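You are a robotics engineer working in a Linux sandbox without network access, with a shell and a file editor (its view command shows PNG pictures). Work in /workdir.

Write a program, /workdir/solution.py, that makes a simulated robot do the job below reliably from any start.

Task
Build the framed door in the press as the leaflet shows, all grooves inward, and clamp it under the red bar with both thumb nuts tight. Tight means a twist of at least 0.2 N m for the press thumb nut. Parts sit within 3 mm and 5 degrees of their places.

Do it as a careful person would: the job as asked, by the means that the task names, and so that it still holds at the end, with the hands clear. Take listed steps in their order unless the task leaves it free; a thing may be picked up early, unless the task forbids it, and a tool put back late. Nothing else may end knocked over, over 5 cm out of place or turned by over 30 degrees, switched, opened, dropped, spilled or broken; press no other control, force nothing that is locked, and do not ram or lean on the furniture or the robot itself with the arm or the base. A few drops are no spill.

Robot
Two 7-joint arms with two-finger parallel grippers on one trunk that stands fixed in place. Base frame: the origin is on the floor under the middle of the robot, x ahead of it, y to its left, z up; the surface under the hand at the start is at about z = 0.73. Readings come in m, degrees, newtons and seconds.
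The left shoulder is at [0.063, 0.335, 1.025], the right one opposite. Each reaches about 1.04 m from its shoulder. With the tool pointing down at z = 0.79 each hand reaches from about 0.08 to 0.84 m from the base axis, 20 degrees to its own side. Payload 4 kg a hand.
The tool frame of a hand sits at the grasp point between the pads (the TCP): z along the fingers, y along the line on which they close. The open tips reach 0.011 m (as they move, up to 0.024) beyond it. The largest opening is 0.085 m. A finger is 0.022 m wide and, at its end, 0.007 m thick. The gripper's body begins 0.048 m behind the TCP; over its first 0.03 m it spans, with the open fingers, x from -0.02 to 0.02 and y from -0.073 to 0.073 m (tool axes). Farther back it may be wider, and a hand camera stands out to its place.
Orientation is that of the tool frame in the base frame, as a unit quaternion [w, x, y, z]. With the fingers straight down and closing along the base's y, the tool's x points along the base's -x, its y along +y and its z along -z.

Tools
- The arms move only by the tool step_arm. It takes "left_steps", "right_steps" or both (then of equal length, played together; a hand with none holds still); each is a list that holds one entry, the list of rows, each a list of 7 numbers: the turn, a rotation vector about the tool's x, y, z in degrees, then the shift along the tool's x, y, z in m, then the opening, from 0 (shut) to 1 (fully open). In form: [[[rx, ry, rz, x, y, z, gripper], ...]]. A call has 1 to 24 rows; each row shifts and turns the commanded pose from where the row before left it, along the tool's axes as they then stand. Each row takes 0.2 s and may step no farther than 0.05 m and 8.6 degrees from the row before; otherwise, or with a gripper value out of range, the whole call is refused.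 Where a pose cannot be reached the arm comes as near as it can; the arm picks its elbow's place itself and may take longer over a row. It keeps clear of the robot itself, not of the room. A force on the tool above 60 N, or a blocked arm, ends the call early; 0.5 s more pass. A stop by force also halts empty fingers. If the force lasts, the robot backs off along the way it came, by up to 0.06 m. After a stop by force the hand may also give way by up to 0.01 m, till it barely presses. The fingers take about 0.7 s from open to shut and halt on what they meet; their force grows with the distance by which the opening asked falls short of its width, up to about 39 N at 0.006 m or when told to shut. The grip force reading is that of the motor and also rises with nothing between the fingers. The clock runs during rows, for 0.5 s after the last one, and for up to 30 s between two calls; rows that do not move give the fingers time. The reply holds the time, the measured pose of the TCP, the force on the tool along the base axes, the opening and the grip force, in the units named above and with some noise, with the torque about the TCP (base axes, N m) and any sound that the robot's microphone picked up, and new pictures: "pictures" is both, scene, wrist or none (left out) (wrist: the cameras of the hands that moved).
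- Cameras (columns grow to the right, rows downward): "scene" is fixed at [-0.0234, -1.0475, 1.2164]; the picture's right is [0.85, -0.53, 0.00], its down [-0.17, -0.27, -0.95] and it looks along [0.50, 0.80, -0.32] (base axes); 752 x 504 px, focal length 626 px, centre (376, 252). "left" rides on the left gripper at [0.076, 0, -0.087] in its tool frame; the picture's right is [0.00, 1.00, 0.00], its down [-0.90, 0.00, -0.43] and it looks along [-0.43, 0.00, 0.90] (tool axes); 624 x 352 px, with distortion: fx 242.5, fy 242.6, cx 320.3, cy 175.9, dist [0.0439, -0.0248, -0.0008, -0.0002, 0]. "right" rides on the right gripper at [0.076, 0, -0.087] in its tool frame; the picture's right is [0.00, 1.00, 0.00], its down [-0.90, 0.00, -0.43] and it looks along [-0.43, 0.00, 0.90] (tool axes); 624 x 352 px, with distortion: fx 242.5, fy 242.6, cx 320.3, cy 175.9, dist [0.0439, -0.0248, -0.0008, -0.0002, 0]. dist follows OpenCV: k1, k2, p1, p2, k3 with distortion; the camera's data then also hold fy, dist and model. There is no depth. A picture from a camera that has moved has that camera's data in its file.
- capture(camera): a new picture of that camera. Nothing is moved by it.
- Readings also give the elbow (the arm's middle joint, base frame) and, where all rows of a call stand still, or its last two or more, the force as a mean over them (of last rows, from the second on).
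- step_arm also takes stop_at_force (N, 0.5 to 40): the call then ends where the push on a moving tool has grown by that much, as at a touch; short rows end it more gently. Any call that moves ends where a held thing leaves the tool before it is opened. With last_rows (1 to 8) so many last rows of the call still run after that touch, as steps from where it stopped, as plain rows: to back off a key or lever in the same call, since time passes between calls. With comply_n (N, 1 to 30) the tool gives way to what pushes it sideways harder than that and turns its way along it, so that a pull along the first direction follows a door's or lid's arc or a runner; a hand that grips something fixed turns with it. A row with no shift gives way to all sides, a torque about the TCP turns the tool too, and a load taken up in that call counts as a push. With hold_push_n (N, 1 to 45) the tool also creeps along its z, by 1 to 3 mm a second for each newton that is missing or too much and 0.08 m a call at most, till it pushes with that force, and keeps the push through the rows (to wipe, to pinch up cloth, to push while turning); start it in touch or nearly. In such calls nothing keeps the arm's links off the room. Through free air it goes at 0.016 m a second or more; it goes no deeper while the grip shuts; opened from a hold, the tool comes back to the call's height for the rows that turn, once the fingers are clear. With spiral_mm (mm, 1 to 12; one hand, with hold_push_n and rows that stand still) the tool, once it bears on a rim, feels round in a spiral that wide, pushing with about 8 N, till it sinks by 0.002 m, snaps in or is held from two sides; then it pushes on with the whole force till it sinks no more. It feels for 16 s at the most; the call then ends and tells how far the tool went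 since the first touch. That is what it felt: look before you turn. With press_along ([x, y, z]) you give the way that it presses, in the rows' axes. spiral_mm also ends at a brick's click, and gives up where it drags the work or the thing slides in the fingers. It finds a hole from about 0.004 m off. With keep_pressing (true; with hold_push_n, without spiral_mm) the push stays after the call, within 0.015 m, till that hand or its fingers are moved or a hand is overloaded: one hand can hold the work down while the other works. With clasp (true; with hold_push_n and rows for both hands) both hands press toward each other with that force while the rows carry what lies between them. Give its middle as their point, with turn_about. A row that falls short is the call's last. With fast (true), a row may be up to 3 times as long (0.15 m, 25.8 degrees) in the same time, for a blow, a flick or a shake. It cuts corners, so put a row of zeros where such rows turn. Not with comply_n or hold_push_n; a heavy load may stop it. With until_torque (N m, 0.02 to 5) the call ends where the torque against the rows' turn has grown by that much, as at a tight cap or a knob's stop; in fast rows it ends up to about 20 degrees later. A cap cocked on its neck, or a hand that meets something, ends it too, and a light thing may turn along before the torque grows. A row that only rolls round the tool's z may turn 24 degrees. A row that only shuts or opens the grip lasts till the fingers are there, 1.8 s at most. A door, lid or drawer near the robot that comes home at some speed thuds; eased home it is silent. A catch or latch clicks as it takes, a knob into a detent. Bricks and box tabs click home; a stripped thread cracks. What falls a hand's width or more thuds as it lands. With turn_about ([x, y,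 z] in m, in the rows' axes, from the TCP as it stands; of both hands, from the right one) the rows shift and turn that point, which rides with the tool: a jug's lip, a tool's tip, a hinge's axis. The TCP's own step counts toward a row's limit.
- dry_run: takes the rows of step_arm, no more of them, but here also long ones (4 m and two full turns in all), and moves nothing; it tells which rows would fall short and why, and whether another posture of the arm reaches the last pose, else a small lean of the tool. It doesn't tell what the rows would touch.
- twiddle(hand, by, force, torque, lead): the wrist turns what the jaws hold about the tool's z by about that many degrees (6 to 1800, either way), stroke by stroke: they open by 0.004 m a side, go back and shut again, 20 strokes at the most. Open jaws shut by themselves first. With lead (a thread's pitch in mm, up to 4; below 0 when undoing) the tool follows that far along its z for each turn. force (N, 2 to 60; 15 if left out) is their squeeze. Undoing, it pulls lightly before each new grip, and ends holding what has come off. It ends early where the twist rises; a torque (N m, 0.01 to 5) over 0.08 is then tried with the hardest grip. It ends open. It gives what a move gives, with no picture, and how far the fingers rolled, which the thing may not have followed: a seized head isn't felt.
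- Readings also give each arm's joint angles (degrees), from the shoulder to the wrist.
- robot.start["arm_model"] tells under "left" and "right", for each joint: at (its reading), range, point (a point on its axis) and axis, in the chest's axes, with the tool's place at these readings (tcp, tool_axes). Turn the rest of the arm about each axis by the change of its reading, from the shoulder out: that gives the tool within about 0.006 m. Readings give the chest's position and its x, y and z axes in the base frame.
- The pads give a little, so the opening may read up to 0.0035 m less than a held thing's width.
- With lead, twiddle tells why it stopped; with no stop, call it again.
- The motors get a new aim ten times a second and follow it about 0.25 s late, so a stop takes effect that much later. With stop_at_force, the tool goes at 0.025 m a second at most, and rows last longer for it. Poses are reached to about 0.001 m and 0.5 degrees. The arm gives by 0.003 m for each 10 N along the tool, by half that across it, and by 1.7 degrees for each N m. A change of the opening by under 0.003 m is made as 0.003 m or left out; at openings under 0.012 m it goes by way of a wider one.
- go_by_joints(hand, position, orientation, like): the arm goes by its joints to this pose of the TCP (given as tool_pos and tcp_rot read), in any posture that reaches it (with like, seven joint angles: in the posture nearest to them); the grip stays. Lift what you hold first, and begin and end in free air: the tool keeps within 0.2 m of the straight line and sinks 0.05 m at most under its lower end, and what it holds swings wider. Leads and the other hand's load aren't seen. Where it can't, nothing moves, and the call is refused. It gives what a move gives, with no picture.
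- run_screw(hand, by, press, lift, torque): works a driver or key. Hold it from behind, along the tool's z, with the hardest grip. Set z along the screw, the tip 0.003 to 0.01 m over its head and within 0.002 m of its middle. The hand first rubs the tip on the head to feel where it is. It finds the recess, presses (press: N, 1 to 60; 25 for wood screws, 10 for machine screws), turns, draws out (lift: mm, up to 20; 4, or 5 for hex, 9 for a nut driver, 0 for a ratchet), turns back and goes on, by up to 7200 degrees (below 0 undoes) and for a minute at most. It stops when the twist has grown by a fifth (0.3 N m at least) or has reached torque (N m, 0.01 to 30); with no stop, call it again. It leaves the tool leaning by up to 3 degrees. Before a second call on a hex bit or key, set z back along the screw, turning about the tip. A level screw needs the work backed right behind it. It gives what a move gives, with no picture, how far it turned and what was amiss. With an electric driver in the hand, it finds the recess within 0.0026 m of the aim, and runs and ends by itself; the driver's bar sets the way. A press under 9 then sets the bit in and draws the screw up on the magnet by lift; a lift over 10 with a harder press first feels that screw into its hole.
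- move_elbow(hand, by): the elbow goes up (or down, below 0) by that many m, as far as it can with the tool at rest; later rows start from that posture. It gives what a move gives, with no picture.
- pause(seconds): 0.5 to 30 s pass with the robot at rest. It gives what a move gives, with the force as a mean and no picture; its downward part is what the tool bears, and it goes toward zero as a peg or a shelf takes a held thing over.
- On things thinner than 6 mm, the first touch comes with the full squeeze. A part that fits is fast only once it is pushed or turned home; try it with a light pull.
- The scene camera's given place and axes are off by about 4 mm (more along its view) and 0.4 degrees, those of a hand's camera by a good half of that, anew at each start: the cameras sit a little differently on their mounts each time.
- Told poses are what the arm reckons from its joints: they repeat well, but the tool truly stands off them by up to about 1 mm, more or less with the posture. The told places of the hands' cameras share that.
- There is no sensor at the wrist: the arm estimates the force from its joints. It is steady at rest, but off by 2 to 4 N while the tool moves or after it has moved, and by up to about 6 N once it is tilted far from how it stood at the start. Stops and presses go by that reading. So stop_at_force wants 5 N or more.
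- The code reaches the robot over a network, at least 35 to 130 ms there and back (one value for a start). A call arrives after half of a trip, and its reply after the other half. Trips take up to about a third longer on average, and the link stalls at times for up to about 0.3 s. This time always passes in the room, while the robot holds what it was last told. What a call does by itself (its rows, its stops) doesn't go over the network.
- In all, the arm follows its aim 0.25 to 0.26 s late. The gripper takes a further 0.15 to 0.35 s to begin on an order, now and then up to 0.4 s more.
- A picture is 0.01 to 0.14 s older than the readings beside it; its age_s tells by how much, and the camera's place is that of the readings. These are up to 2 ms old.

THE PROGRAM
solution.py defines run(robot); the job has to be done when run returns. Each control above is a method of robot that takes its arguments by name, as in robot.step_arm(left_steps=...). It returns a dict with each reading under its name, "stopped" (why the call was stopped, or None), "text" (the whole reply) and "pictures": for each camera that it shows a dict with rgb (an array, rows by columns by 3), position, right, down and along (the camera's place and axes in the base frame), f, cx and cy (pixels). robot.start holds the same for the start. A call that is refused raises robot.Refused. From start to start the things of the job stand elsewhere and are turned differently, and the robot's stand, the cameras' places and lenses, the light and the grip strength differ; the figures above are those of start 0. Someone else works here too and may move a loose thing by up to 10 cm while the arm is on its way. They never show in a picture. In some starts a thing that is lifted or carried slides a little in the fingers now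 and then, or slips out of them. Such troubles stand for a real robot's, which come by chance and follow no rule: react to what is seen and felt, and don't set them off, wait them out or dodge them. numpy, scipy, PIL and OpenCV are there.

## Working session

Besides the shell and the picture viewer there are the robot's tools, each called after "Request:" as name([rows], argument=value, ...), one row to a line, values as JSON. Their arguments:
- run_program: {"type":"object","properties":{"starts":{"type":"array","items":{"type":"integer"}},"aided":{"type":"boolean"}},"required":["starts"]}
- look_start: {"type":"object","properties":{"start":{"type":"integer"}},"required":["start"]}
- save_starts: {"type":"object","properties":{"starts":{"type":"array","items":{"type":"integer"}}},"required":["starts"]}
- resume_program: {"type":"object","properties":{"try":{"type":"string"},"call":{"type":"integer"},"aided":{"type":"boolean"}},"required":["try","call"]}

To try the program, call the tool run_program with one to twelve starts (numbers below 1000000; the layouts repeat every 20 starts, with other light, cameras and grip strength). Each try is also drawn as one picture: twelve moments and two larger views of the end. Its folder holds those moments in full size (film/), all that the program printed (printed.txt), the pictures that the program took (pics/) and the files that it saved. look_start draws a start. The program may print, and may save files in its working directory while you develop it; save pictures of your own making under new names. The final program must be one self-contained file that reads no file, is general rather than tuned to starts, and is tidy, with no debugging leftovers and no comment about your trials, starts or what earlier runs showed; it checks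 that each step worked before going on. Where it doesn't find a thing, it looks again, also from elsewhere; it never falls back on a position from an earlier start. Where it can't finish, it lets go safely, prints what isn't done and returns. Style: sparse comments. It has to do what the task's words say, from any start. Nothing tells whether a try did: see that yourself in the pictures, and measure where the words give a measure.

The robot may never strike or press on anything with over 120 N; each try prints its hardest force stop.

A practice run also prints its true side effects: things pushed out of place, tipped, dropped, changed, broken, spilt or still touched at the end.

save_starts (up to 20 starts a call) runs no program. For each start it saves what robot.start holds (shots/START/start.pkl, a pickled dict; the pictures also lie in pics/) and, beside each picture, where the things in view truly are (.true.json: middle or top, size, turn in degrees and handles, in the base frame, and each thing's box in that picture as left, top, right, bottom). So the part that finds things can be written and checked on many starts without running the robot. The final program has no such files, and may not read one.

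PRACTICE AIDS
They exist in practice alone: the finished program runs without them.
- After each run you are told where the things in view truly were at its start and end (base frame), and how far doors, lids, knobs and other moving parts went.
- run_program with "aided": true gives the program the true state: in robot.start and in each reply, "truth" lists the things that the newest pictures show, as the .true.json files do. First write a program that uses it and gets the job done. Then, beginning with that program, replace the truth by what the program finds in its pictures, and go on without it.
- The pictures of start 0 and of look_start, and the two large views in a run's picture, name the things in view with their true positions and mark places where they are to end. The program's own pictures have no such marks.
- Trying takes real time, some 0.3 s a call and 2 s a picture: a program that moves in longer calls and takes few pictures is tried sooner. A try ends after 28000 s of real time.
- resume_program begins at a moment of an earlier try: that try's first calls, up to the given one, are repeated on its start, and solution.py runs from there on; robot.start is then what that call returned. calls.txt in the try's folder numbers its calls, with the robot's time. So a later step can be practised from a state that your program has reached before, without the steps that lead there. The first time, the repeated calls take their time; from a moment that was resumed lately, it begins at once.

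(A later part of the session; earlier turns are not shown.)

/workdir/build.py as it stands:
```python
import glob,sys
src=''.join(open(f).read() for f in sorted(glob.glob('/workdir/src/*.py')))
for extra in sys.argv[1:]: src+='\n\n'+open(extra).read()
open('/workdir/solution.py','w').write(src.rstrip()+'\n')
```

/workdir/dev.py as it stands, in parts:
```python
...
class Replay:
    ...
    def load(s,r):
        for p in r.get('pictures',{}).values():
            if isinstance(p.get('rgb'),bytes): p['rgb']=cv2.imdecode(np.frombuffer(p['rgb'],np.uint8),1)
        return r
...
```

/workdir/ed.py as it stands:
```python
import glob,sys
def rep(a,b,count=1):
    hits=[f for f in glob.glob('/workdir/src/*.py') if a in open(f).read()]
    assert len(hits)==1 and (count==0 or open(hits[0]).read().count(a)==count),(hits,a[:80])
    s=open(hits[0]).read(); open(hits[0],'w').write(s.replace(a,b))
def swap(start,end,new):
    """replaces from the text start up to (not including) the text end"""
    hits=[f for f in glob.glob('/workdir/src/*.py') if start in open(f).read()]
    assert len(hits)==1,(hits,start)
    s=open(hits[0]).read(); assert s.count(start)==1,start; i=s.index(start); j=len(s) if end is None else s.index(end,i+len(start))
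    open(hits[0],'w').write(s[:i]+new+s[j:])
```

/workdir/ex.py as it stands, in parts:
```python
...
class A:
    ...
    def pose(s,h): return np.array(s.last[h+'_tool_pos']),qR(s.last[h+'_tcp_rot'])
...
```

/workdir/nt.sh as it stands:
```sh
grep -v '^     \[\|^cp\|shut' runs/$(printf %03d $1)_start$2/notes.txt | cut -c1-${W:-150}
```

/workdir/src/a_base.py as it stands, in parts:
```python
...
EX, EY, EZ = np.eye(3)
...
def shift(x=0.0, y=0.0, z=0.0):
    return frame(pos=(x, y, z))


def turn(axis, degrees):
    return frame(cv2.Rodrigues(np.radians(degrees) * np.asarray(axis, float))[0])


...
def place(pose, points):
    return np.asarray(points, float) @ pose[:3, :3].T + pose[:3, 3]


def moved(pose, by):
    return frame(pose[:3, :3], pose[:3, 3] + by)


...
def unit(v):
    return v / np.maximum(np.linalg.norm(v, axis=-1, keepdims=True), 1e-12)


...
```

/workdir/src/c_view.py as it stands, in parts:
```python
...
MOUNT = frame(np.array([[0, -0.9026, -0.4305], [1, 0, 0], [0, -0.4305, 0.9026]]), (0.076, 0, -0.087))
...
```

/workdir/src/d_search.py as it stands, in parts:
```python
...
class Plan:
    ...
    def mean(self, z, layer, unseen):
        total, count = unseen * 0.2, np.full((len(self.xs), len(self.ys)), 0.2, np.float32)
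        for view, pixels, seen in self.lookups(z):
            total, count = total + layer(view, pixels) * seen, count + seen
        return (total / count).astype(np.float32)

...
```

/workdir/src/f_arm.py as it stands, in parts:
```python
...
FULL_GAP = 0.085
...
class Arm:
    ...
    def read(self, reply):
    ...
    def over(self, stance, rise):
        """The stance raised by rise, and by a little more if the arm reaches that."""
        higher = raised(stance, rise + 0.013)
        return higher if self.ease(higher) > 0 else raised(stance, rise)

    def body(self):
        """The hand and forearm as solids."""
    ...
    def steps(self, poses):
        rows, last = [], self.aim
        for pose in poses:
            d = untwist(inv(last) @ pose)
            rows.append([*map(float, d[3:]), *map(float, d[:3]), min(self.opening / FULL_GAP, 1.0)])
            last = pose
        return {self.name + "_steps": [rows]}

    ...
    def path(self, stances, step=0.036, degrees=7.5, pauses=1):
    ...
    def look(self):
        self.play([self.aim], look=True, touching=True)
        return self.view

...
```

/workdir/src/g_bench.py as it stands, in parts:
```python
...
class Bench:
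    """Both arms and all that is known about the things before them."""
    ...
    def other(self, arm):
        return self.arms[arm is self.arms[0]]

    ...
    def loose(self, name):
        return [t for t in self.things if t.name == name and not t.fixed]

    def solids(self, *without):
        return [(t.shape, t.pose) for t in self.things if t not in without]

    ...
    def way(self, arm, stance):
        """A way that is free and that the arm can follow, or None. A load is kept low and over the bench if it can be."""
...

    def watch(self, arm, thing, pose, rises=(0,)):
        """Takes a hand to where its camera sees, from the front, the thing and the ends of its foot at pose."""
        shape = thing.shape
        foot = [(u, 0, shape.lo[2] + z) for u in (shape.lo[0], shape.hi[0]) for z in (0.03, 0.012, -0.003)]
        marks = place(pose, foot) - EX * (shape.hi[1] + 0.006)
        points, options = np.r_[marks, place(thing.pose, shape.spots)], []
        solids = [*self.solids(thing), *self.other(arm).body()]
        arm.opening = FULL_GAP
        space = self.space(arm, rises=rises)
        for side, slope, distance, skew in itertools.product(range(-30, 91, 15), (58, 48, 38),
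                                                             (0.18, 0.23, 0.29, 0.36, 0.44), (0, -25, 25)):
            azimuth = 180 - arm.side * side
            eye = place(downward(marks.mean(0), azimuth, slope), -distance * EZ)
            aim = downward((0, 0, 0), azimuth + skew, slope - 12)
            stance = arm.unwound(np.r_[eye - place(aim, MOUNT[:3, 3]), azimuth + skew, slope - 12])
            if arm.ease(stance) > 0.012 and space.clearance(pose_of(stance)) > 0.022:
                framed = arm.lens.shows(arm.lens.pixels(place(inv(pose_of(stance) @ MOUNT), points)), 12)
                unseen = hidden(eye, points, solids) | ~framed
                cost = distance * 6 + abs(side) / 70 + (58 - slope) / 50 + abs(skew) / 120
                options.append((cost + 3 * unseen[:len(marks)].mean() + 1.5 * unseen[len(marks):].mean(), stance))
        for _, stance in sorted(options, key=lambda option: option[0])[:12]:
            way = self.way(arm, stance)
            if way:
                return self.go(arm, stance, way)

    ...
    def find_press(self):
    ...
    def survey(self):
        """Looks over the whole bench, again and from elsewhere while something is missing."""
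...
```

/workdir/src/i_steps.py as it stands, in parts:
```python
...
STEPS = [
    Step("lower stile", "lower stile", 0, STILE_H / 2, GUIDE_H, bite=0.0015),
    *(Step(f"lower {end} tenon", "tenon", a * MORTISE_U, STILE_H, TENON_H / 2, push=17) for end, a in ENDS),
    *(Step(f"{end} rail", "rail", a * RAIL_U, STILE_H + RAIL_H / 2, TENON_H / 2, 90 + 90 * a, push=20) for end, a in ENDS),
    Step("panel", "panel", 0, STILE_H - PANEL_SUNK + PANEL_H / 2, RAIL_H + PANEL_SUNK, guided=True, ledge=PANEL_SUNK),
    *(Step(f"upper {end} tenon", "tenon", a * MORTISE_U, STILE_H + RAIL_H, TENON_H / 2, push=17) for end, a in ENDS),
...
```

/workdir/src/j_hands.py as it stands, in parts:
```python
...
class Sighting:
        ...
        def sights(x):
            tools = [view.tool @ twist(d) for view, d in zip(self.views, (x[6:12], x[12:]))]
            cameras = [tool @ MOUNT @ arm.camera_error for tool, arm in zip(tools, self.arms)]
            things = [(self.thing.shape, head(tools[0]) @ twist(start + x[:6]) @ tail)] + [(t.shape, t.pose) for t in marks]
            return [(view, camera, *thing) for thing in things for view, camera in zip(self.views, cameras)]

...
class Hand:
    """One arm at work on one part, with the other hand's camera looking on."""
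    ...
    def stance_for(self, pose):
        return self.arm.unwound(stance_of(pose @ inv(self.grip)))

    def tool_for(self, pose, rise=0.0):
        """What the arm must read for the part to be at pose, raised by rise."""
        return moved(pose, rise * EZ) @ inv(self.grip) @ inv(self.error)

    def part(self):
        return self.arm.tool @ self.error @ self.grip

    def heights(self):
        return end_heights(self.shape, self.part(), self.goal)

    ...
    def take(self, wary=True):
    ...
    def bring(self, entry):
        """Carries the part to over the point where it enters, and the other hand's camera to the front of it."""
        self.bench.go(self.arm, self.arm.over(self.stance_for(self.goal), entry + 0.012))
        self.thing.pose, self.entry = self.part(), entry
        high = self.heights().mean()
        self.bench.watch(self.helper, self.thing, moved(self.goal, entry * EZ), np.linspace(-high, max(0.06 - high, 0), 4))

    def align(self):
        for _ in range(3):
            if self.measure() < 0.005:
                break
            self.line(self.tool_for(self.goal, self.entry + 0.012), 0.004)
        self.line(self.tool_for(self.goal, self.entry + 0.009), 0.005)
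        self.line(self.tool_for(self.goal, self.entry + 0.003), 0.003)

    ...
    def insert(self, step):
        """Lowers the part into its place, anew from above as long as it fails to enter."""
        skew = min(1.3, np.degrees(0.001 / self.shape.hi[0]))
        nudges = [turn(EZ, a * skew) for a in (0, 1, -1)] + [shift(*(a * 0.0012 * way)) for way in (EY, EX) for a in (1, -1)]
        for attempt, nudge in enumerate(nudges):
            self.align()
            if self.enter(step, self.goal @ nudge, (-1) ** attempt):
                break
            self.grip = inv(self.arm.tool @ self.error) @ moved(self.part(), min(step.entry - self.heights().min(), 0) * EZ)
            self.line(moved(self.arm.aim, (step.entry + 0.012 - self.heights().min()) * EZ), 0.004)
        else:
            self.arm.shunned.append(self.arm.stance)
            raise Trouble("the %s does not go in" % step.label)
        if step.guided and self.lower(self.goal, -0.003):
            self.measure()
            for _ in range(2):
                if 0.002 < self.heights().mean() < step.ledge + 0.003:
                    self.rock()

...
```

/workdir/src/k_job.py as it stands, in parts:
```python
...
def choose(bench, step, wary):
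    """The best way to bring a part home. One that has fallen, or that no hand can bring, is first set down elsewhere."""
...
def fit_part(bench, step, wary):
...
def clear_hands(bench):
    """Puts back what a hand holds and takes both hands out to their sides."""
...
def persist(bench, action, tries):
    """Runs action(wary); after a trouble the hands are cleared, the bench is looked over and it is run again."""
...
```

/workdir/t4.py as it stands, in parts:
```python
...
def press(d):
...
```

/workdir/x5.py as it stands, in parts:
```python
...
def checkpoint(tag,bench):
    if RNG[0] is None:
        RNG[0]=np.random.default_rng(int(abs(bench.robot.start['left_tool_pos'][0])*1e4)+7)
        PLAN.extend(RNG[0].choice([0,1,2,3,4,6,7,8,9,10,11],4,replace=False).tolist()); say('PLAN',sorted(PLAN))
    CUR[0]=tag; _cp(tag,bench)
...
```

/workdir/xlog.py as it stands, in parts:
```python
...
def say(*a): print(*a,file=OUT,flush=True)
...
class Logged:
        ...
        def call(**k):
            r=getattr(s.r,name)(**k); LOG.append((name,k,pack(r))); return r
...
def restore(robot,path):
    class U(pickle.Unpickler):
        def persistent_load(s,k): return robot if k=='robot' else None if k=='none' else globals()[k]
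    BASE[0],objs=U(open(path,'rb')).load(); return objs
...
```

```bash
cd /workdir && cut -c1-260 runs/031_start90/notes.txt; python - <<'EOF'
import pickle
L=pickle.load(open('runs/031_start90/log.pkl','rb'))
for i,(n,k,r) in enumerate(L):
    for t in r.get('truth',[]):
        if ('door rail' in t['name'] and t['centre'][1]<0) or ('tenon' in t['name'] and t['centre'][2]>.85): print(i,{k:v for k,v in t.items() if k not in('box','size','handles')})
EOF
```

```text
[('door rail', {'centre': [0.633, 0.048, 0.843], 'yaw': -90.0, 'tilt': 0}), ('door rail', {'centre': [0.634, -0.207, 0.843], 'yaw': 90.0, 'tilt': 0})] [('door rail', {'centre': [0.633, 0.048, 0.843], 'yaw': -90.0, 'tilt': 0}), ('door rail', {'centre': [0.634, 
== upper right tenon right [90. 31.]
8 hover tenon r d[0.4 0.6 0 0 0 -1.5] 71/105
11 shut tenon r gap8.0 F[0 -1.0 4.0] 
19 measure tenon r 48/55 89/95 v[0.1 -0.2 -0.2 0 0 0]
22 lower tenon r off[0.3 0.5 10.4 0.4 0.1 -0.1] gap8.0 F[2.0 1.0 0] row 9 
     [-1.5, 0.1, 10.3] [-1.5, -0.3, -6.0] [2, 0, 5] 
     [-0.4, -0.2, 9.6] [-1.5, -0.7, -10.7] [2, 1, 11] 
     [-1.1, 0.1, 9.4] [-1.9, -0.7, -13.0] [2, 1, 14] 
     [-0.7, 0.0, 8.0] [-1.7, -0.9, -15.0] [1, 0, 16] 
27 seat tenon r off[0.3 -0.2 8.0 0.2 0.1 -0.1] gap8.0 F[1.0 0 2.0] 
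   wide [0.0, 0.0, 0.4, 0.0, 0.0, 0.0] 0.81 0.81 0.207 0.207
31 checked tenon r 82/105 84/101 v[0.4 0.2 7.8 0.4 -0.3 0.4]
     [-0.7, -0.2, 8.1] [-1.5, -0.3, -6.0] [1, 0, 6] 
     [-1.4, 0.0, 8.0] [-2.9, -0.7, -12.0] [1, 1, 12] 
     [-1.2, -1.7, 5.5] [-3.8, -1.2, -18.0] [1, 0, 18] 
     [-2.4, -0.9, -0.6] [-4.8, -0.6, -24.0] [3, 0, 19] 
     [-1.1, -0.8, -0.7] [-4.6, -0.8, -30.0] [1, -1, 27] 
pressed right True [7.8, -0.0]
[('door rail', {'centre': [0.633, 0.048, 0.843], 'yaw': -90.0, 'tilt': 0}), ('door rail', {'centre': [0.633, -0.207, 0.843], 'yaw': 90.0, 'tilt': 0})]
0 {'name': 'door rail', 'centre': [0.634, -0.207, 0.843], 'yaw': 90.0, 'tilt': 0, 'foot_top_z': [0.793, 0.893]}
1 {'name': 'door rail', 'centre': [0.634, -0.207, 0.843], 'yaw': 90.0, 'tilt': 0, 'foot_top_z': [0.793, 0.893]}
2 {'name': 'door rail', 'centre': [0.634, -0.207, 0.843], 'yaw': 90.0, 'tilt': 0, 'foot_top_z': [0.793, 0.893]}
3 {'name': 'door rail', 'centre': [0.634, -0.207, 0.843], 'yaw': 90.0, 'tilt': 0, 'foot_top_z': [0.793, 0.893]}
4 {'name': 'door rail', 'centre': [0.634, -0.207, 0.843], 'yaw': 90.0, 'tilt': 0, 'foot_top_z': [0.793, 0.893]}
5 {'name': 'door rail', 'centre': [0.634, -0.207, 0.843], 'yaw': 90.0, 'tilt': 0, 'foot_top_z': [0.793, 0.893]}
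6 {'name': 'door rail', 'centre': [0.634, -0.207, 0.843], 'yaw': 90.0, 'tilt': 0, 'foot_top_z': [0.793, 0.893]}
7 {'name': 'door rail', 'centre': [0.634, -0.207, 0.843], 'yaw': 90.0, 'tilt': 0, 'foot_top_z': [0.793, 0.893]}
8 {'name': 'door rail', 'centre': [0.634, -0.207, 0.843], 'yaw': 90.0, 'tilt': 0, 'foot_top_z': [0.793, 0.893]}
9 {'name': 'door rail', 'centre': [0.634, -0.207, 0.843], 'yaw': 90.0, 'tilt': 0, 'foot_top_z': [0.793, 0.893]}
10 {'name': 'door rail', 'centre': [0.634, -0.207, 0.843], 'yaw': 90.0, 'tilt': 0, 'foot_top_z': [0.793, 0.893]}
11 {'name': 'door rail', 'centre': [0.634, -0.207, 0.843], 'yaw': 90.0, 'tilt': 0, 'foot_top_z': [0.793, 0.893]}
12 {'name': 'door rail', 'centre': [0.634, -0.207, 0.843], 'yaw': 90.0, 'tilt': 0, 'foot_top_z': [0.793, 0.893]}
13 {'name': 'door rail', 'centre': [0.634, -0.207, 0.843], 'yaw': 90.0, 'tilt': 0, 'foot_top_z': [0.793, 0.893]}
14 {'name': 'door rail', 'centre': [0.634, -0.207, 0.843], 'yaw': 90.0, 'tilt': 0, 'foot_top_z': [0.793, 0.893]}
14 {'name': 'loose tenon', 'centre': [0.531, -0.106, 1.0], 'yaw': 18.0, 'tilt': 13, 'foot_top_z': [0.979, 1.021]}
15 {'name': 'door rail', 'centre': [0.634, -0.207, 0.843], 'yaw': 90.0, 'tilt': 0, 'foot_top_z': [0.793, 0.893]}
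15 {'name': 'loose tenon', 'centre': [0.633, -0.205, 0.937], 'yaw': 90.0, 'tilt': 0, 'foot_top_z': [0.918, 0.956]}
16 {'name': 'door rail', 'centre': [0.634, -0.207, 0.843], 'yaw': 90.0, 'tilt': 0, 'foot_top_z': [0.793, 0.893]}
16 {'name': 'loose tenon', 'centre': [0.633, -0.205, 0.937], 'yaw': 90.0, 'tilt': 0, 'foot_top_z': [0.918, 0.956]}
17 {'name': 'door rail', 'centre': [0.634, -0.207, 0.843], 'yaw': 90.0, 'tilt': 0, 'foot_top_z': [0.793, 0.893]}
17 {'name': 'loose tenon', 'centre': [0.633, -0.205, 0.937], 'yaw': 90.0, 'tilt': 0, 'foot_top_z': [0.918, 0.956]}
18 {'name': 'door rail', 'centre': [0.634, -0.207, 0.843], 'yaw': 90.0, 'tilt': 0, 'foot_top_z': [0.793, 0.893]}
18 {'name': 'loose tenon', 'centre': [0.633, -0.205, 0.937], 'yaw': 90.0, 'tilt': 0, 'foot_top_z': [0.918, 0.956]}
19 {'name': 'door rail', 'centre': [0.634, -0.207, 0.843], 'yaw': 90.0, 'tilt': 0, 'foot_top_z': [0.793, 0.893]}
19 {'name': 'loose tenon', 'centre': [0.633, -0.205, 0.937], 'yaw': 90.0, 'tilt': 0, 'foot_top_z': [0.918, 0.956]}
20 {'name': 'door rail', 'centre': [0.634, -0.207, 0.843], 'yaw': 90.0, 'tilt': 0, 'foot_top_z': [0.793, 0.893]}
20 {'name': 'loose tenon', 'centre': [0.633, -0.207, 0.921], 'yaw': 90.0, 'tilt': 0, 'foot_top_z': [0.901, 0.94]}
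21 {'name': 'door rail', 'centre': [0.634, -0.207, 0.843], 'yaw': 90.0, 'tilt': 0, 'foot_top_z': [0.793, 0.893]}
21 {'name': 'loose tenon', 'centre': [0.633, -0.207, 0.915], 'yaw': 90.0, 'tilt': 0, 'foot_top_z': [0.896, 0.934]}
22 {'name': 'door rail', 'centre': [0.634, -0.207, 0.843], 'yaw': 90.0, 'tilt': 0, 'foot_top_z': [0.793, 0.893]}
22 {'name': 'loose tenon', 'centre': [0.634, -0.207, 0.903], 'yaw': 90.0, 'tilt': 0, 'foot_top_z': [0.884, 0.922]}
23 {'name': 'door rail', 'centre': [0.633, -0.207, 0.843], 'yaw': 90.0, 'tilt': 0, 'foot_top_z': [0.793, 0.893]}
23 {'name': 'loose tenon', 'centre': [0.633, -0.207, 0.903], 'yaw': 90.0, 'tilt': 0, 'foot_top_z': [0.884, 0.922]}
24 {'name': 'door rail', 'centre': [0.634, -0.208, 0.843], 'yaw': 90.0, 'tilt': 0, 'foot_top_z': [0.793, 0.893]}
24 {'name': 'loose tenon', 'centre': [0.634, -0.207, 0.902], 'yaw': 90.0, 'tilt': 1, 'foot_top_z': [0.883, 0.921]}
25 {'name': 'door rail', 'centre': [0.633, -0.207, 0.843], 'yaw': 90.0, 'tilt': 0, 'foot_top_z': [0.793, 0.893]}
25 {'name': 'loose tenon', 'centre': [0.633, -0.207, 0.902], 'yaw': 90.0, 'tilt': 1, 'foot_top_z': [0.883, 0.921]}
26 {'name': 'door rail', 'centre': [0.634, -0.207, 0.843], 'yaw': 90.0, 'tilt': 0, 'foot_top_z': [0.793, 0.893]}
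26 {'name': 'loose tenon', 'centre': [0.634, -0.207, 0.901], 'yaw': 90.0, 'tilt': 1, 'foot_top_z': [0.882, 0.92]}
27 {'name': 'door rail', 'centre': [0.633, -0.207, 0.843], 'yaw': 90.0, 'tilt': 0, 'foot_top_z': [0.793, 0.893]}
27 {'name': 'loose tenon', 'centre': [0.634, -0.207, 0.901], 'yaw': 90.0, 'tilt': 0, 'foot_top_z': [0.882, 0.92]}
28 {'name': 'door rail', 'centre': [0.633, -0.207, 0.843], 'yaw': 90.0, 'tilt': 0, 'foot_top_z': [0.793, 0.893]}
28 {'name': 'loose tenon', 'centre': [0.633, -0.207, 0.901], 'yaw': 90.0, 'tilt': 0, 'foot_top_z': [0.882, 0.92]}
29 {'name': 'door rail', 'centre': [0.633, -0.207, 0.843], 'yaw': 90.0, 'tilt': 0, 'foot_top_z': [0.793, 0.893]}
29 {'name': 'loose tenon', 'centre': [0.633, -0.207, 0.901], 'yaw': 90.0, 'tilt': 0, 'foot_top_z': [0.882, 0.92]}
30 {'name': 'door rail', 'centre': [0.633, -0.207, 0.843], 'yaw': 90.0, 'tilt': 0, 'foot_top_z': [0.793, 0.893]}
30 {'name': 'loose tenon', 'centre': [0.633, -0.207, 0.901], 'yaw': 90.0, 'tilt': 0, 'foot_top_z': [0.882, 0.92]}
31 {'name': 'door rail', 'centre': [0.633, -0.207, 0.843], 'yaw': 90.0, 'tilt': 0, 'foot_top_z': [0.793, 0.893]}
31 {'name': 'loose tenon', 'centre': [0.633, -0.207, 0.901], 'yaw': 90.0, 'tilt': 0, 'foot_top_z': [0.882, 0.92]}
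32 {'name': 'door rail', 'centre': [0.633, -0.207, 0.843], 'yaw': 90.0, 'tilt': 0, 'foot_top_z': [0.793, 0.893]}
32 {'name': 'loose tenon', 'centre': [0.633, -0.207, 0.901], 'yaw': 90.0, 'tilt': 0, 'foot_top_z': [0.882, 0.92]}
33 {'name': 'door rail', 'centre': [0.633, -0.207, 0.843], 'yaw': 90.0, 'tilt': 0, 'foot_top_z': [0.793, 0.893]}
33 {'name': 'loose tenon', 'centre': [0.633, -0.207, 0.901], 'yaw': 90.0, 'tilt': 0, 'foot_top_z': [0.882, 0.92]}
34 {'name': 'door rail', 'centre': [0.633, -0.207, 0.843], 'yaw': 90.0, 'tilt': 0, 'foot_top_z': [0.793, 0.893]}
34 {'name': 'loose tenon', 'centre': [0.633, -0.207, 0.901], 'yaw': 90.0, 'tilt': 0, 'foot_top_z': [0.882, 0.92]}
35 {'name': 'door rail', 'centre': [0.633, -0.207, 0.843], 'yaw': 90.0, 'tilt': 0, 'foot_top_z': [0.793, 0.893]}
35 {'name': 'loose tenon', 'centre': [0.633, -0.207, 0.901], 'yaw': 90.0, 'tilt': 0, 'foot_top_z': [0.882, 0.92]}
36 {'name': 'door rail', 'centre': [0.633, -0.207, 0.843], 'yaw': 90.0, 'tilt': 0, 'foot_top_z': [0.793, 0.893]}
36 {'name': 'loose tenon', 'centre': [0.634, -0.207, 0.901], 'yaw': 90.0, 'tilt': 0, 'foot_top_z': [0.882, 0.92]}
37 {'name': 'door rail', 'centre': [0.633, -0.207, 0.843], 'yaw': 90.0, 'tilt': 0, 'foot_top_z': [0.793, 0.893]}
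37 {'name': 'loose tenon', 'centre': [0.633, -0.207, 0.901], 'yaw': 90.0, 'tilt': 0, 'foot_top_z': [0.882, 0.92]}
38 {'name': 'door rail', 'centre': [0.633, -0.207, 0.843], 'yaw': 90.0, 'tilt': 0, 'foot_top_z': [0.793, 0.893]}
38 {'name': 'loose tenon', 'centre': [0.633, -0.207, 0.898], 'yaw': 90.0, 'tilt': 4, 'foot_top_z': [0.879, 0.918]}
39 {'name': 'door rail', 'centre': [0.633, -0.207, 0.843], 'yaw': 90.0, 'tilt': 0, 'foot_top_z': [0.793, 0.893]}
39 {'name': 'loose tenon', 'centre': [0.632, -0.207, 0.892], 'yaw': 90.0, 'tilt': 2, 'foot_top_z': [0.873, 0.912]}
40 {'name': 'door rail', 'centre': [0.633, -0.207, 0.843], 'yaw': 90.0, 'tilt': 0, 'foot_top_z': [0.793, 0.893]}
40 {'name': 'loose tenon', 'centre': [0.634, -0.207, 0.892], 'yaw': 90.0, 'tilt': 2, 'foot_top_z': [0.873, 0.912]}
41 {'name': 'door rail', 'centre': [0.633, -0.207, 0.843], 'yaw': 90.0, 'tilt': 0, 'foot_top_z': [0.793, 0.893]}
41 {'name': 'loose tenon', 'centre': [0.634, -0.206, 0.892], 'yaw': 90.0, 'tilt': 2, 'foot_top_z': [0.873, 0.912]}
42 {'name': 'door rail', 'centre': [0.633, -0.207, 0.843], 'yaw': 90.0, 'tilt': 0, 'foot_top_z': [0.793, 0.893]}
42 {'name': 'loose tenon', 'centre': [0.633, -0.207, 0.892], 'yaw': 90.0, 'tilt': 2, 'foot_top_z': [0.873, 0.912]}
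```

```bash
cd /workdir && cat sv.py | head -40; python sv.py 030_start90 1 3 z50 233 244 254 233r 244r 254r
```

```text
exec(open('dev.py').read())
# sv.py run[_start] scale cols box|-|auto calls[a|b][r]...
a=sys.argv[1].split('_'); d=glob.glob(f'runs/{int(a[0]):03d}_*'+(a[1] if len(a)>1 else ''))[0]; k=int(sys.argv[2]); ims=[]
S=sights(d)
for c in sys.argv[5:]:
    raw='r' in c
    for s in S:
        if s['call']!=int(c.rstrip('abr')) or ('a' in c and s['k']) or ('b' in c and not s['k']): continue
        v=s['view']; T=[(sh,s['pose'] if i==s['index'] else p) for i,(n,sh,p,f) in enumerate(s['things']) if i==s['index'] or (f and n!='stand')]
        if sys.argv[4]=='-': box=None
        elif sys.argv[4][0]=='z':
            w=int(sys.argv[4][1:]); sh=SH(s['name']); c0=v.project(place(s['pose'],(0,0,sh.lo[2]*.7))); c0=np.clip(c0,(w,w*.75),(624-w,352-w*.75)); box=[int(c0[0]-w),int(c0[1]-w*.75),int(c0[0]+w),int(c0[1]+w*.75)]
        else: box=[int(x) for x in sys.argv[4].split(',')]
        ims.append(draw(v,[] if raw else T,k,box,mask=not raw))
sheet(ims,'v/a.png',int(sys.argv[3]),1)
```

View /workdir/v/a.png

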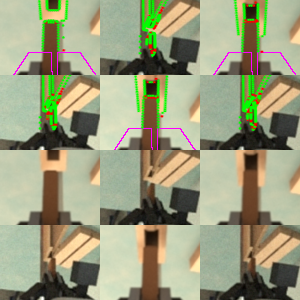

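```bash
cd /workdir && python sv.py 030_start90 5 3 z50 233 244a 233r 244ar && cp v/a.png v/b.png && python sv.py 030_start90 2 1 - 233br
```

```text
(no output)
```

View /workdir/v/b.png

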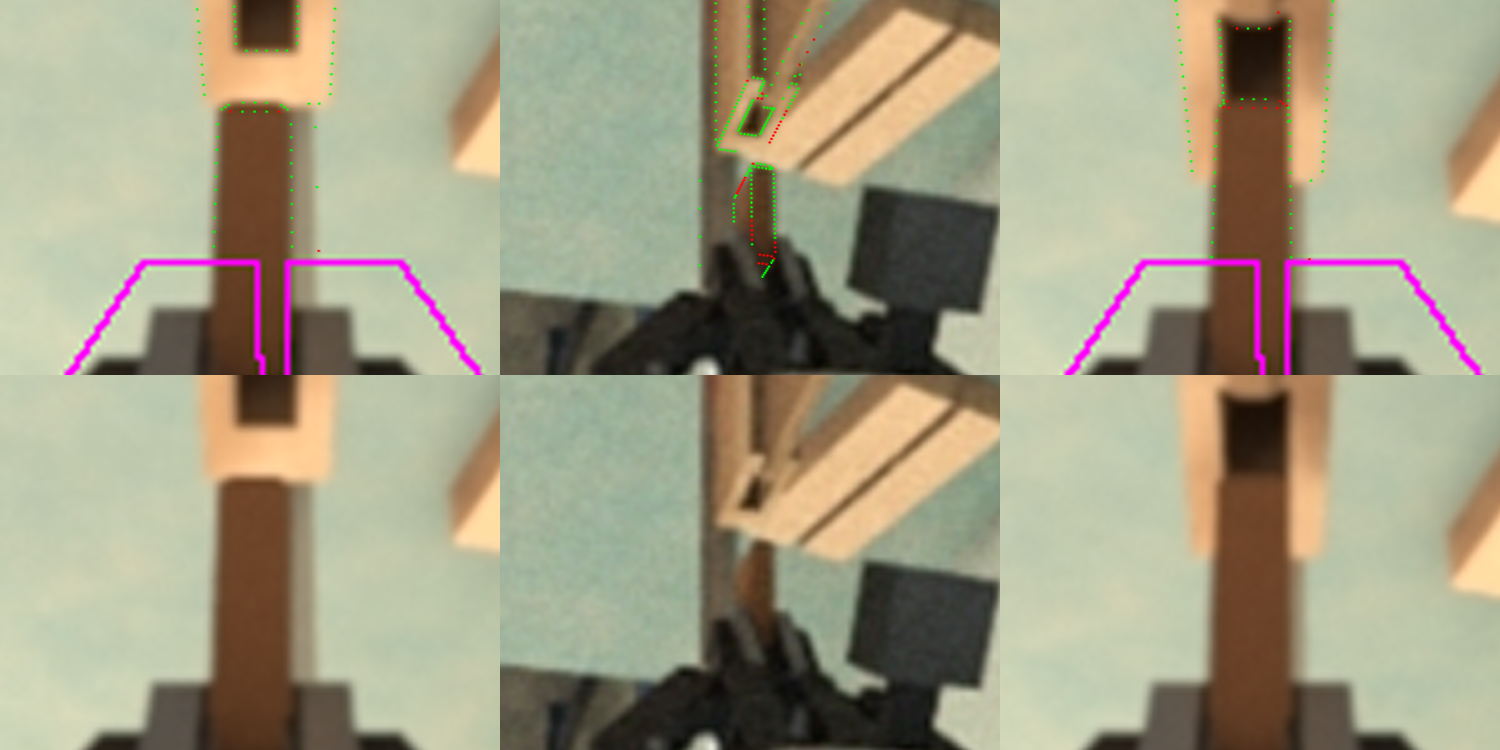

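View /workdir/v/a.png

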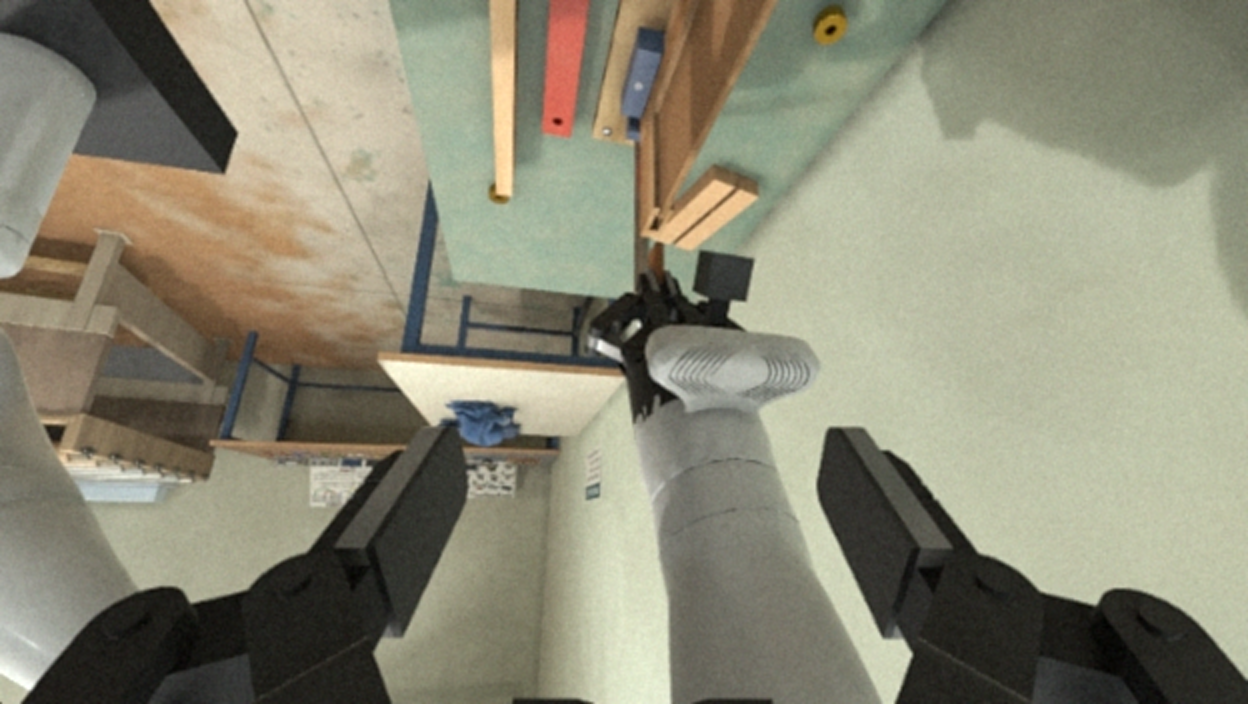

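```bash
cd /workdir && cat > t40.py <<'EOF'
import glob,pickle,re,sys,numpy as np,collections
rows=[]
for d in sorted(sum((glob.glob(f'runs/{r}_start*') for r in sys.argv[1:]),[])):
    S=pickle.load(open(d+'/sights.pkl','rb')); H={s['call']:s for s in S if s['tag']=='measure' and s['k']==1}
    blocks=re.split(r'\n(?===|cp |TROUBLE)',open(d+'/notes.txt').read())
    for b in blocks:
        if not b.startswith('==') or 'aside' in b[:10] or 'drag' in b[:10]: continue
        m=re.search(r'(\d+) measure (\D+?) [lr] (\d+)/(\d+) (\d+)/(\d+)',b)
        if not m or int(m[1]) not in H: continue
        s=H[int(m[1])]; e=s['view']['pose'][:3,3]-s['pose'][:3,3]
        side=np.degrees(np.arctan2(abs(e[1]),-e[0])); body=b.split('checked')[0]
        n=len(re.findall(r'\d+ lower ',body))
        rows.append((b.split('\n')[0][3:].split(' [')[0],side,np.linalg.norm(e),n,d[5:],int(m[5])/max(int(m[6]),1)))
    del S,H
by=collections.defaultdict(list)
for r in rows:
    if any(k in r[0] for k in('tenon','rail')): by[int(r[1]//15)*15].append(r)
for k in sorted(by): print(k,len(by[k]),'dist',np.round(np.mean([r[2] for r in by[k]]),2),'retries',[(r[0],r[3],r[4][-2:]) for r in by[k] if r[3]>1])
print([(r[0],int(r[1]),r[3],r[4][-2:]) for r in rows if r[1]>65 and not any(k in r[0] for k in('tenon','rail'))])
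EOF
python t40.py 024 030
```

```text
0 92 dist 0.28 retries [('upper right tenon right', 2, '98')]
15 32 dist 0.28 retries []
30 6 dist 0.28 retries []
60 13 dist 0.3 retries [('upper right tenon right', 6, '90')]
75 2 dist 0.35 retries []
[('right nut right', 71, 1, '74'), ('right nut right', 71, 1, '75')]
```

```bash
cd /workdir && python - <<'EOF'
from ed import *
rep("""        skew = min(1.3, np.degrees(0.001 / self.shape.hi[0]))
        nudges = [turn(EZ, a * skew) for a in (0, 1, -1)] + [shift(*(a * 0.0012 * way)) for way in (EY, EX) for a in (1, -1)]
        for attempt, nudge in enumerate(nudges):
            self.align()
            if self.enter(step, self.goal @ nudge, (-1) ** attempt):
""","""        for attempt, nudge in enumerate(0.0012 * np.array([0 * EY, 0 * EY, 0 * EY, EY, -EY, EX, -EX])):
            if attempt == 2:
                self.be_watched(elsewhere=True)
            self.align()
            if self.enter(step, self.goal @ shift(*nudge), (-1) ** attempt):
""")
rep("""        self.thing.pose, self.entry = self.part(), entry
        high = self.heights().mean()
        self.bench.watch(self.helper, self.thing, moved(self.goal, entry * EZ), np.linspace(-high, max(0.06 - high, 0), 4))
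""","""        self.entry = entry
        self.be_watched()

    def be_watched(self, elsewhere=False):
        self.thing.pose, high = self.part(), self.heights().mean()
        rises = np.linspace(-high, max(0.06 - high, 0), 4)
        self.bench.watch(self.helper, self.thing, moved(self.goal, self.entry * EZ), rises, elsewhere)
""")
rep("def watch(self, arm, thing, pose, rises=(0,)):","def watch(self, arm, thing, pose, rises=(0,), elsewhere=False):")
rep("""        solids = [*self.solids(thing), *self.other(arm).body()]
        arm.opening = FULL_GAP
""","""        solids = [*self.solids(thing), *self.other(arm).body()]
        present = unit(place(arm.tool, MOUNT[:3, 3]) - marks.mean(0))
        arm.opening = FULL_GAP
""")
rep("""(58 - slope) / 50 + abs(skew) / 120
""","""(58 - slope) / 50 + abs(skew) / 120
                cost += 3 * (elsewhere and unit(eye - marks.mean(0)) @ present > 0.92)
""")
EOF
cat > x7.py <<'EOF'
_enter=Hand.enter; N=[0]
def enter(s,step,aim,side):
    N[0]+=1; say('### try',N[0],s.helper.stance.round(2))
    return _enter(s,step,aim@shift(0,.005*(N[0]%3>0)),side)
Hand.enter=enter
def _run(robot):
    bench,=restore(robot,'/workdir/runs/030_start90/cp_6.pkl')
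    bench.robot=robot
    for a in bench.arms: a.robot=robot; a.lens=a.look()
    for k in (6,7,8,9): persist(bench,lambda w:fit_part(bench,STEPS[k],w),3)
EOF
python build.py xlog.py x7.py
```

```text
(no output)
```

Request:
resume_program(try="030_start90", call=215)

```text
start 90: the program ran to its end; ended at 662 s after 155 calls; force stops 0; side effects: none; picture: runs/032_start90/film.png
truly, at the start (base frame, m): door stile middle [0.439, 0.106, 0.752], turned -90.0 degrees; door stile middle [0.493, -0.218, 0.752], turned -90.0 degrees; door rail middle [0.521, 0.285, 0.78], turned -22.0 degrees; door rail middle [0.537, 0.423, 0.78], turned 20.0 degrees; loose tenon middle [0.608, 0.34, 0.755], turned -94.0 degrees; loose tenon middle [0.604, 0.288, 0.755], turned -94.0 degrees; loose tenon middle [0.6, 0.237, 0.755], turned -94.0 degrees; loose tenon middle [0.596, 0.185, 0.755], turned -94.0 degrees; centre panel middle [0.751, -0.384, 0.793], turned -105.0 degrees; clamp bar middle [0.542, -0.084, 0.741], turned -89.0 degrees; press thumb nut middle [0.759, -0.109, 0.739], turned 11.0 degrees; press thumb nut middle [0.483, -0.414, 0.739], turned -53.0 degrees; rail holder middle [0.626, 0.261, 0.739], turned -94.0 degrees; leaflet middle [0.774, 0.317, 0.875], turned -91.0 degrees
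truly, at the end (base frame, m): door stile middle [0.633, -0.08, 0.77], turned -90.0 degrees; door stile middle [0.633, -0.08, 0.915], turned -90.0 degrees; door rail middle [0.633, 0.048, 0.843], turned -90.0 degrees; door rail middle [0.633, -0.207, 0.843], turned 90.0 degrees; centre panel middle [0.633, -0.08, 0.842], turned 90.0 degrees; clamp bar middle [0.633, -0.08, 0.949], turned 90.0 degrees; press thumb nut middle [0.759, -0.109, 0.739], turned 11.0 degrees; press thumb nut middle [0.483, -0.414, 0.739], turned -53.0 degrees; panel holder middle [0.75, -0.384, 0.742], turned -105.0 degrees; rail holder middle [0.626, 0.261, 0.739], turned -94.0 degrees
```

```bash
cd /workdir && W=130 bash nt.sh 32 90 | grep -v "wide\|measure\|hover"
```

```text
== upper right tenon right [90. 31.]
### try 1 [5.6000e-01 4.0000e-02 1.1300e+00 4.6483e+02 4.6100e+01]
23 lower tenon r off[0.4 -2.6 12.7 0 -0.1 0.1] gap8.0 F[2.0 1.0 1.0] row 7 
28 seat tenon r off[0.3 2.3 10.3 0.1 -0.2 0.1] gap8.0 F[2.0 2.0 2.0] 
32 checked tenon r 80/107 88/120 v[0.5 -0.1 9.8 1.5 -0.1 -0.1]
pressed right True [9.8, -0.1]
== upper left tenon left [270.   3.]
### try 2 [  0.48  -0.     1.05 154.99  45.78]
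64 lower tenon l off[-0.4 -1.8 10.9 -0.2 -0.1 -0.1] gap8.0 F[1.0 0 1.0] row 9 
69 seat tenon l off[-0.1 1.9 8.9 0 -0.1 0] gap8.0 F[2.0 2.0 2.0] 
73 checked tenon l 88/101 78/97 v[0.1 -0.2 9.5 1.0 0.6 0.2]
pressed left True [9.5, 0.2]
== upper stile right [-90.   3.]
### try 3 [ 4.9000e-01 -5.0000e-02  1.0700e+00  1.6512e+02  4.5900e+01]
104 lower upper stile r off[-0.2 -0.5 11.2 0 0 -0.1] gap17.9 F[1.0 0 1.0] 
107 lower upper stile r off[-0.5 0.1 -0.7 -0.1 -0.1 0] gap17.9 F[0 0 4.0] 
111 checked upper stile r 69/77 181/183 v[-0.4 0.1 0.2 -0.4 -0.1 0]
== red bar right [90.  3.]
### try 4 [ 5.0000e-01 -2.0000e-02  1.1300e+00  1.4986e+02  4.6060e+01]
130 lower bar r off[-0.2 -2.3 32.1 0 -0.8 0.6] gap29.9 F[0 1.0 -1.0] row 8 
### try 5 [ 5.0000e-01 -2.0000e-02  1.1300e+00  1.4986e+02  4.6050e+01]
138 lower bar r off[-0.9 -1.3 32.3 -0.1 -0.3 0.6] gap29.9 F[-4.0 0 5.0] 
### try 6 [ 3.9000e-01 -3.0000e-02  1.2600e+00  2.0503e+02  3.6010e+01]
148 lower bar r off[0.1 0.7 30.2 -0.1 0 -0.2] gap29.9 F[0 -1.0 0] 
151 lower bar r off[-0.2 -0.2 -0.3 0.2 0 0] gap29.9 F[2.0 2.0 4.0] 
155 checked bar r 58/58 224/244 v[-0.2 -0.4 0.5 0.6 0.1 -0.2]
```

```bash
cd /workdir; cat > t41.py <<'EOF'
import glob,pickle,re,sys,numpy as np
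for d in sorted(sum((glob.glob(f'runs/{r}_start*') for r in sys.argv[1:]),[])):
    try: T=re.findall(r'TROUBLE (\d+) the (.*) slipped',open(d+'/notes.txt').read())
    except FileNotFoundError: continue
    if not T: continue
    L=pickle.load(open(d+'/log.pkl','rb'))
    for c,name in T:
        c=int(c); h='left' if 'left_steps' in L[c][1] else 'right'
        j=c
        while not(L[j][0]=='step_arm' and len(L[j][1].get(h+'_steps',[[]])[0])==1): j-=1
        dp=np.array(L[c][2][h+'_tool_pos'])-L[j][2][h+'_tool_pos']
        print(d[5:],name,'calls after shut',c-j,'side %.3f up %.3f'%(np.hypot(*dp[:2]),dp[2]))
EOF
python t41.py 021 024 030
```

```text
021_start51 rail calls after shut 1 side 0.001 up 0.030
021_start51 rail calls after shut 3 side 0.193 up 0.102
024_start66 nut calls after shut 3 side 0.001 up 0.157
024_start70 nut calls after shut 3 side 0.033 up 0.071
024_start72 lower stile calls after shut 3 side 0.057 up 0.054
024_start72 rail calls after shut 3 side 0.077 up 0.070
024_start74 rail calls after shut 3 side 0.000 up 0.166
024_start74 bar calls after shut 3 side 0.058 up 0.109
024_start76 tenon calls after shut 3 side 0.089 up 0.126
030_start94 nut calls after shut 1 side 0.000 up 0.030
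030_start94 nut calls after shut 3 side 0.112 up 0.100
030_start98 rail calls after shut 3 side 0.222 up 0.166
030_start98 tenon calls after shut 3 side 0.163 up 0.116
```

```bash
cd /workdir && cat x5.py; cat > x8.py <<'EOF'
def _run(robot):
    bench=Bench(robot); bench.find_press(); bench.survey()
    rng=np.random.default_rng(int(abs(robot.start['left_tool_pos'][0])*1e5))
    lower=bench.loose('lower stile')[0]
    step=STEPS[5]; move=choose(bench,step,True); h=Hand(bench,move); h.take(False); arm=h.arm
    poses=arm.path(bench.way(arm,arm.over(h.stance_for(h.goal),step.entry+.012)))
    k=int(rng.integers(1,9)); rows=arm.steps(poses[:k+2]); name=arm.name+'_steps'
    for r in rows[name][0][max(k-2,0):]: r[6]=.3
    arm.call('step_arm',**rows); arm.aim=arm.tool; arm.load=None; arm.opening=arm.gap; h.thing.pose=h.part()
    say('drop',arm.name,k,(arm.tool-h.tool_for(h.origin))[:3,3].round(3),'press',bench.press.pose[:3,3].round(3))
    clear_hands(bench); bench.survey()
    T={}
    for n,k,r in LOG[-28:]:
        for t in r.get('truth',[]):
            if 'panel' in t['name']: T[t['name']]={k:v for k,v in t.items() if k in('centre','yaw','tilt','foot_top_z')}
    say(T)
    for t in bench.things:
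        if t.name in('panel','stand'): say(t.name,t.pose[:3,3].round(3),t.pose[:3,0].round(2),t.pose[:3,1].round(2))
    checkpoint('flat',bench)
EOF
python build.py xlog.py x8.py
```

```text
CUR=[0]; PLAN=[]; RNG=[None]
_cp=checkpoint
def checkpoint(tag,bench):
    if RNG[0] is None:
        RNG[0]=np.random.default_rng(int(abs(bench.robot.start['left_tool_pos'][0])*1e4)+7)
        PLAN.extend(RNG[0].choice([0,1,2,3,4,6,7,8,9,10,11],4,replace=False).tolist()); say('PLAN',sorted(PLAN))
    CUR[0]=tag; _cp(tag,bench)
_bring=Hand.bring
def bring(s,entry):
    if CUR[0] in PLAN:
        PLAN.remove(CUR[0]); arm=s.arm
        poses=arm.path(s.bench.way(arm,arm.over(s.stance_for(s.goal),entry+.012)) or [arm.stance])
        n=max(1,int(len(poses)*RNG[0].uniform(.02,.9))); arm.play(poses[:n]); say('LETGO',s.thing.name,(s.part()[:3,3]-s.bench.press.pose[:3,3]).round(3))
        arm.load=None; arm.set_gap(s.width+.02); arm.load=s; arm.set_gap(0.0)
    _bring(s,entry)
Hand.bring=bring
```

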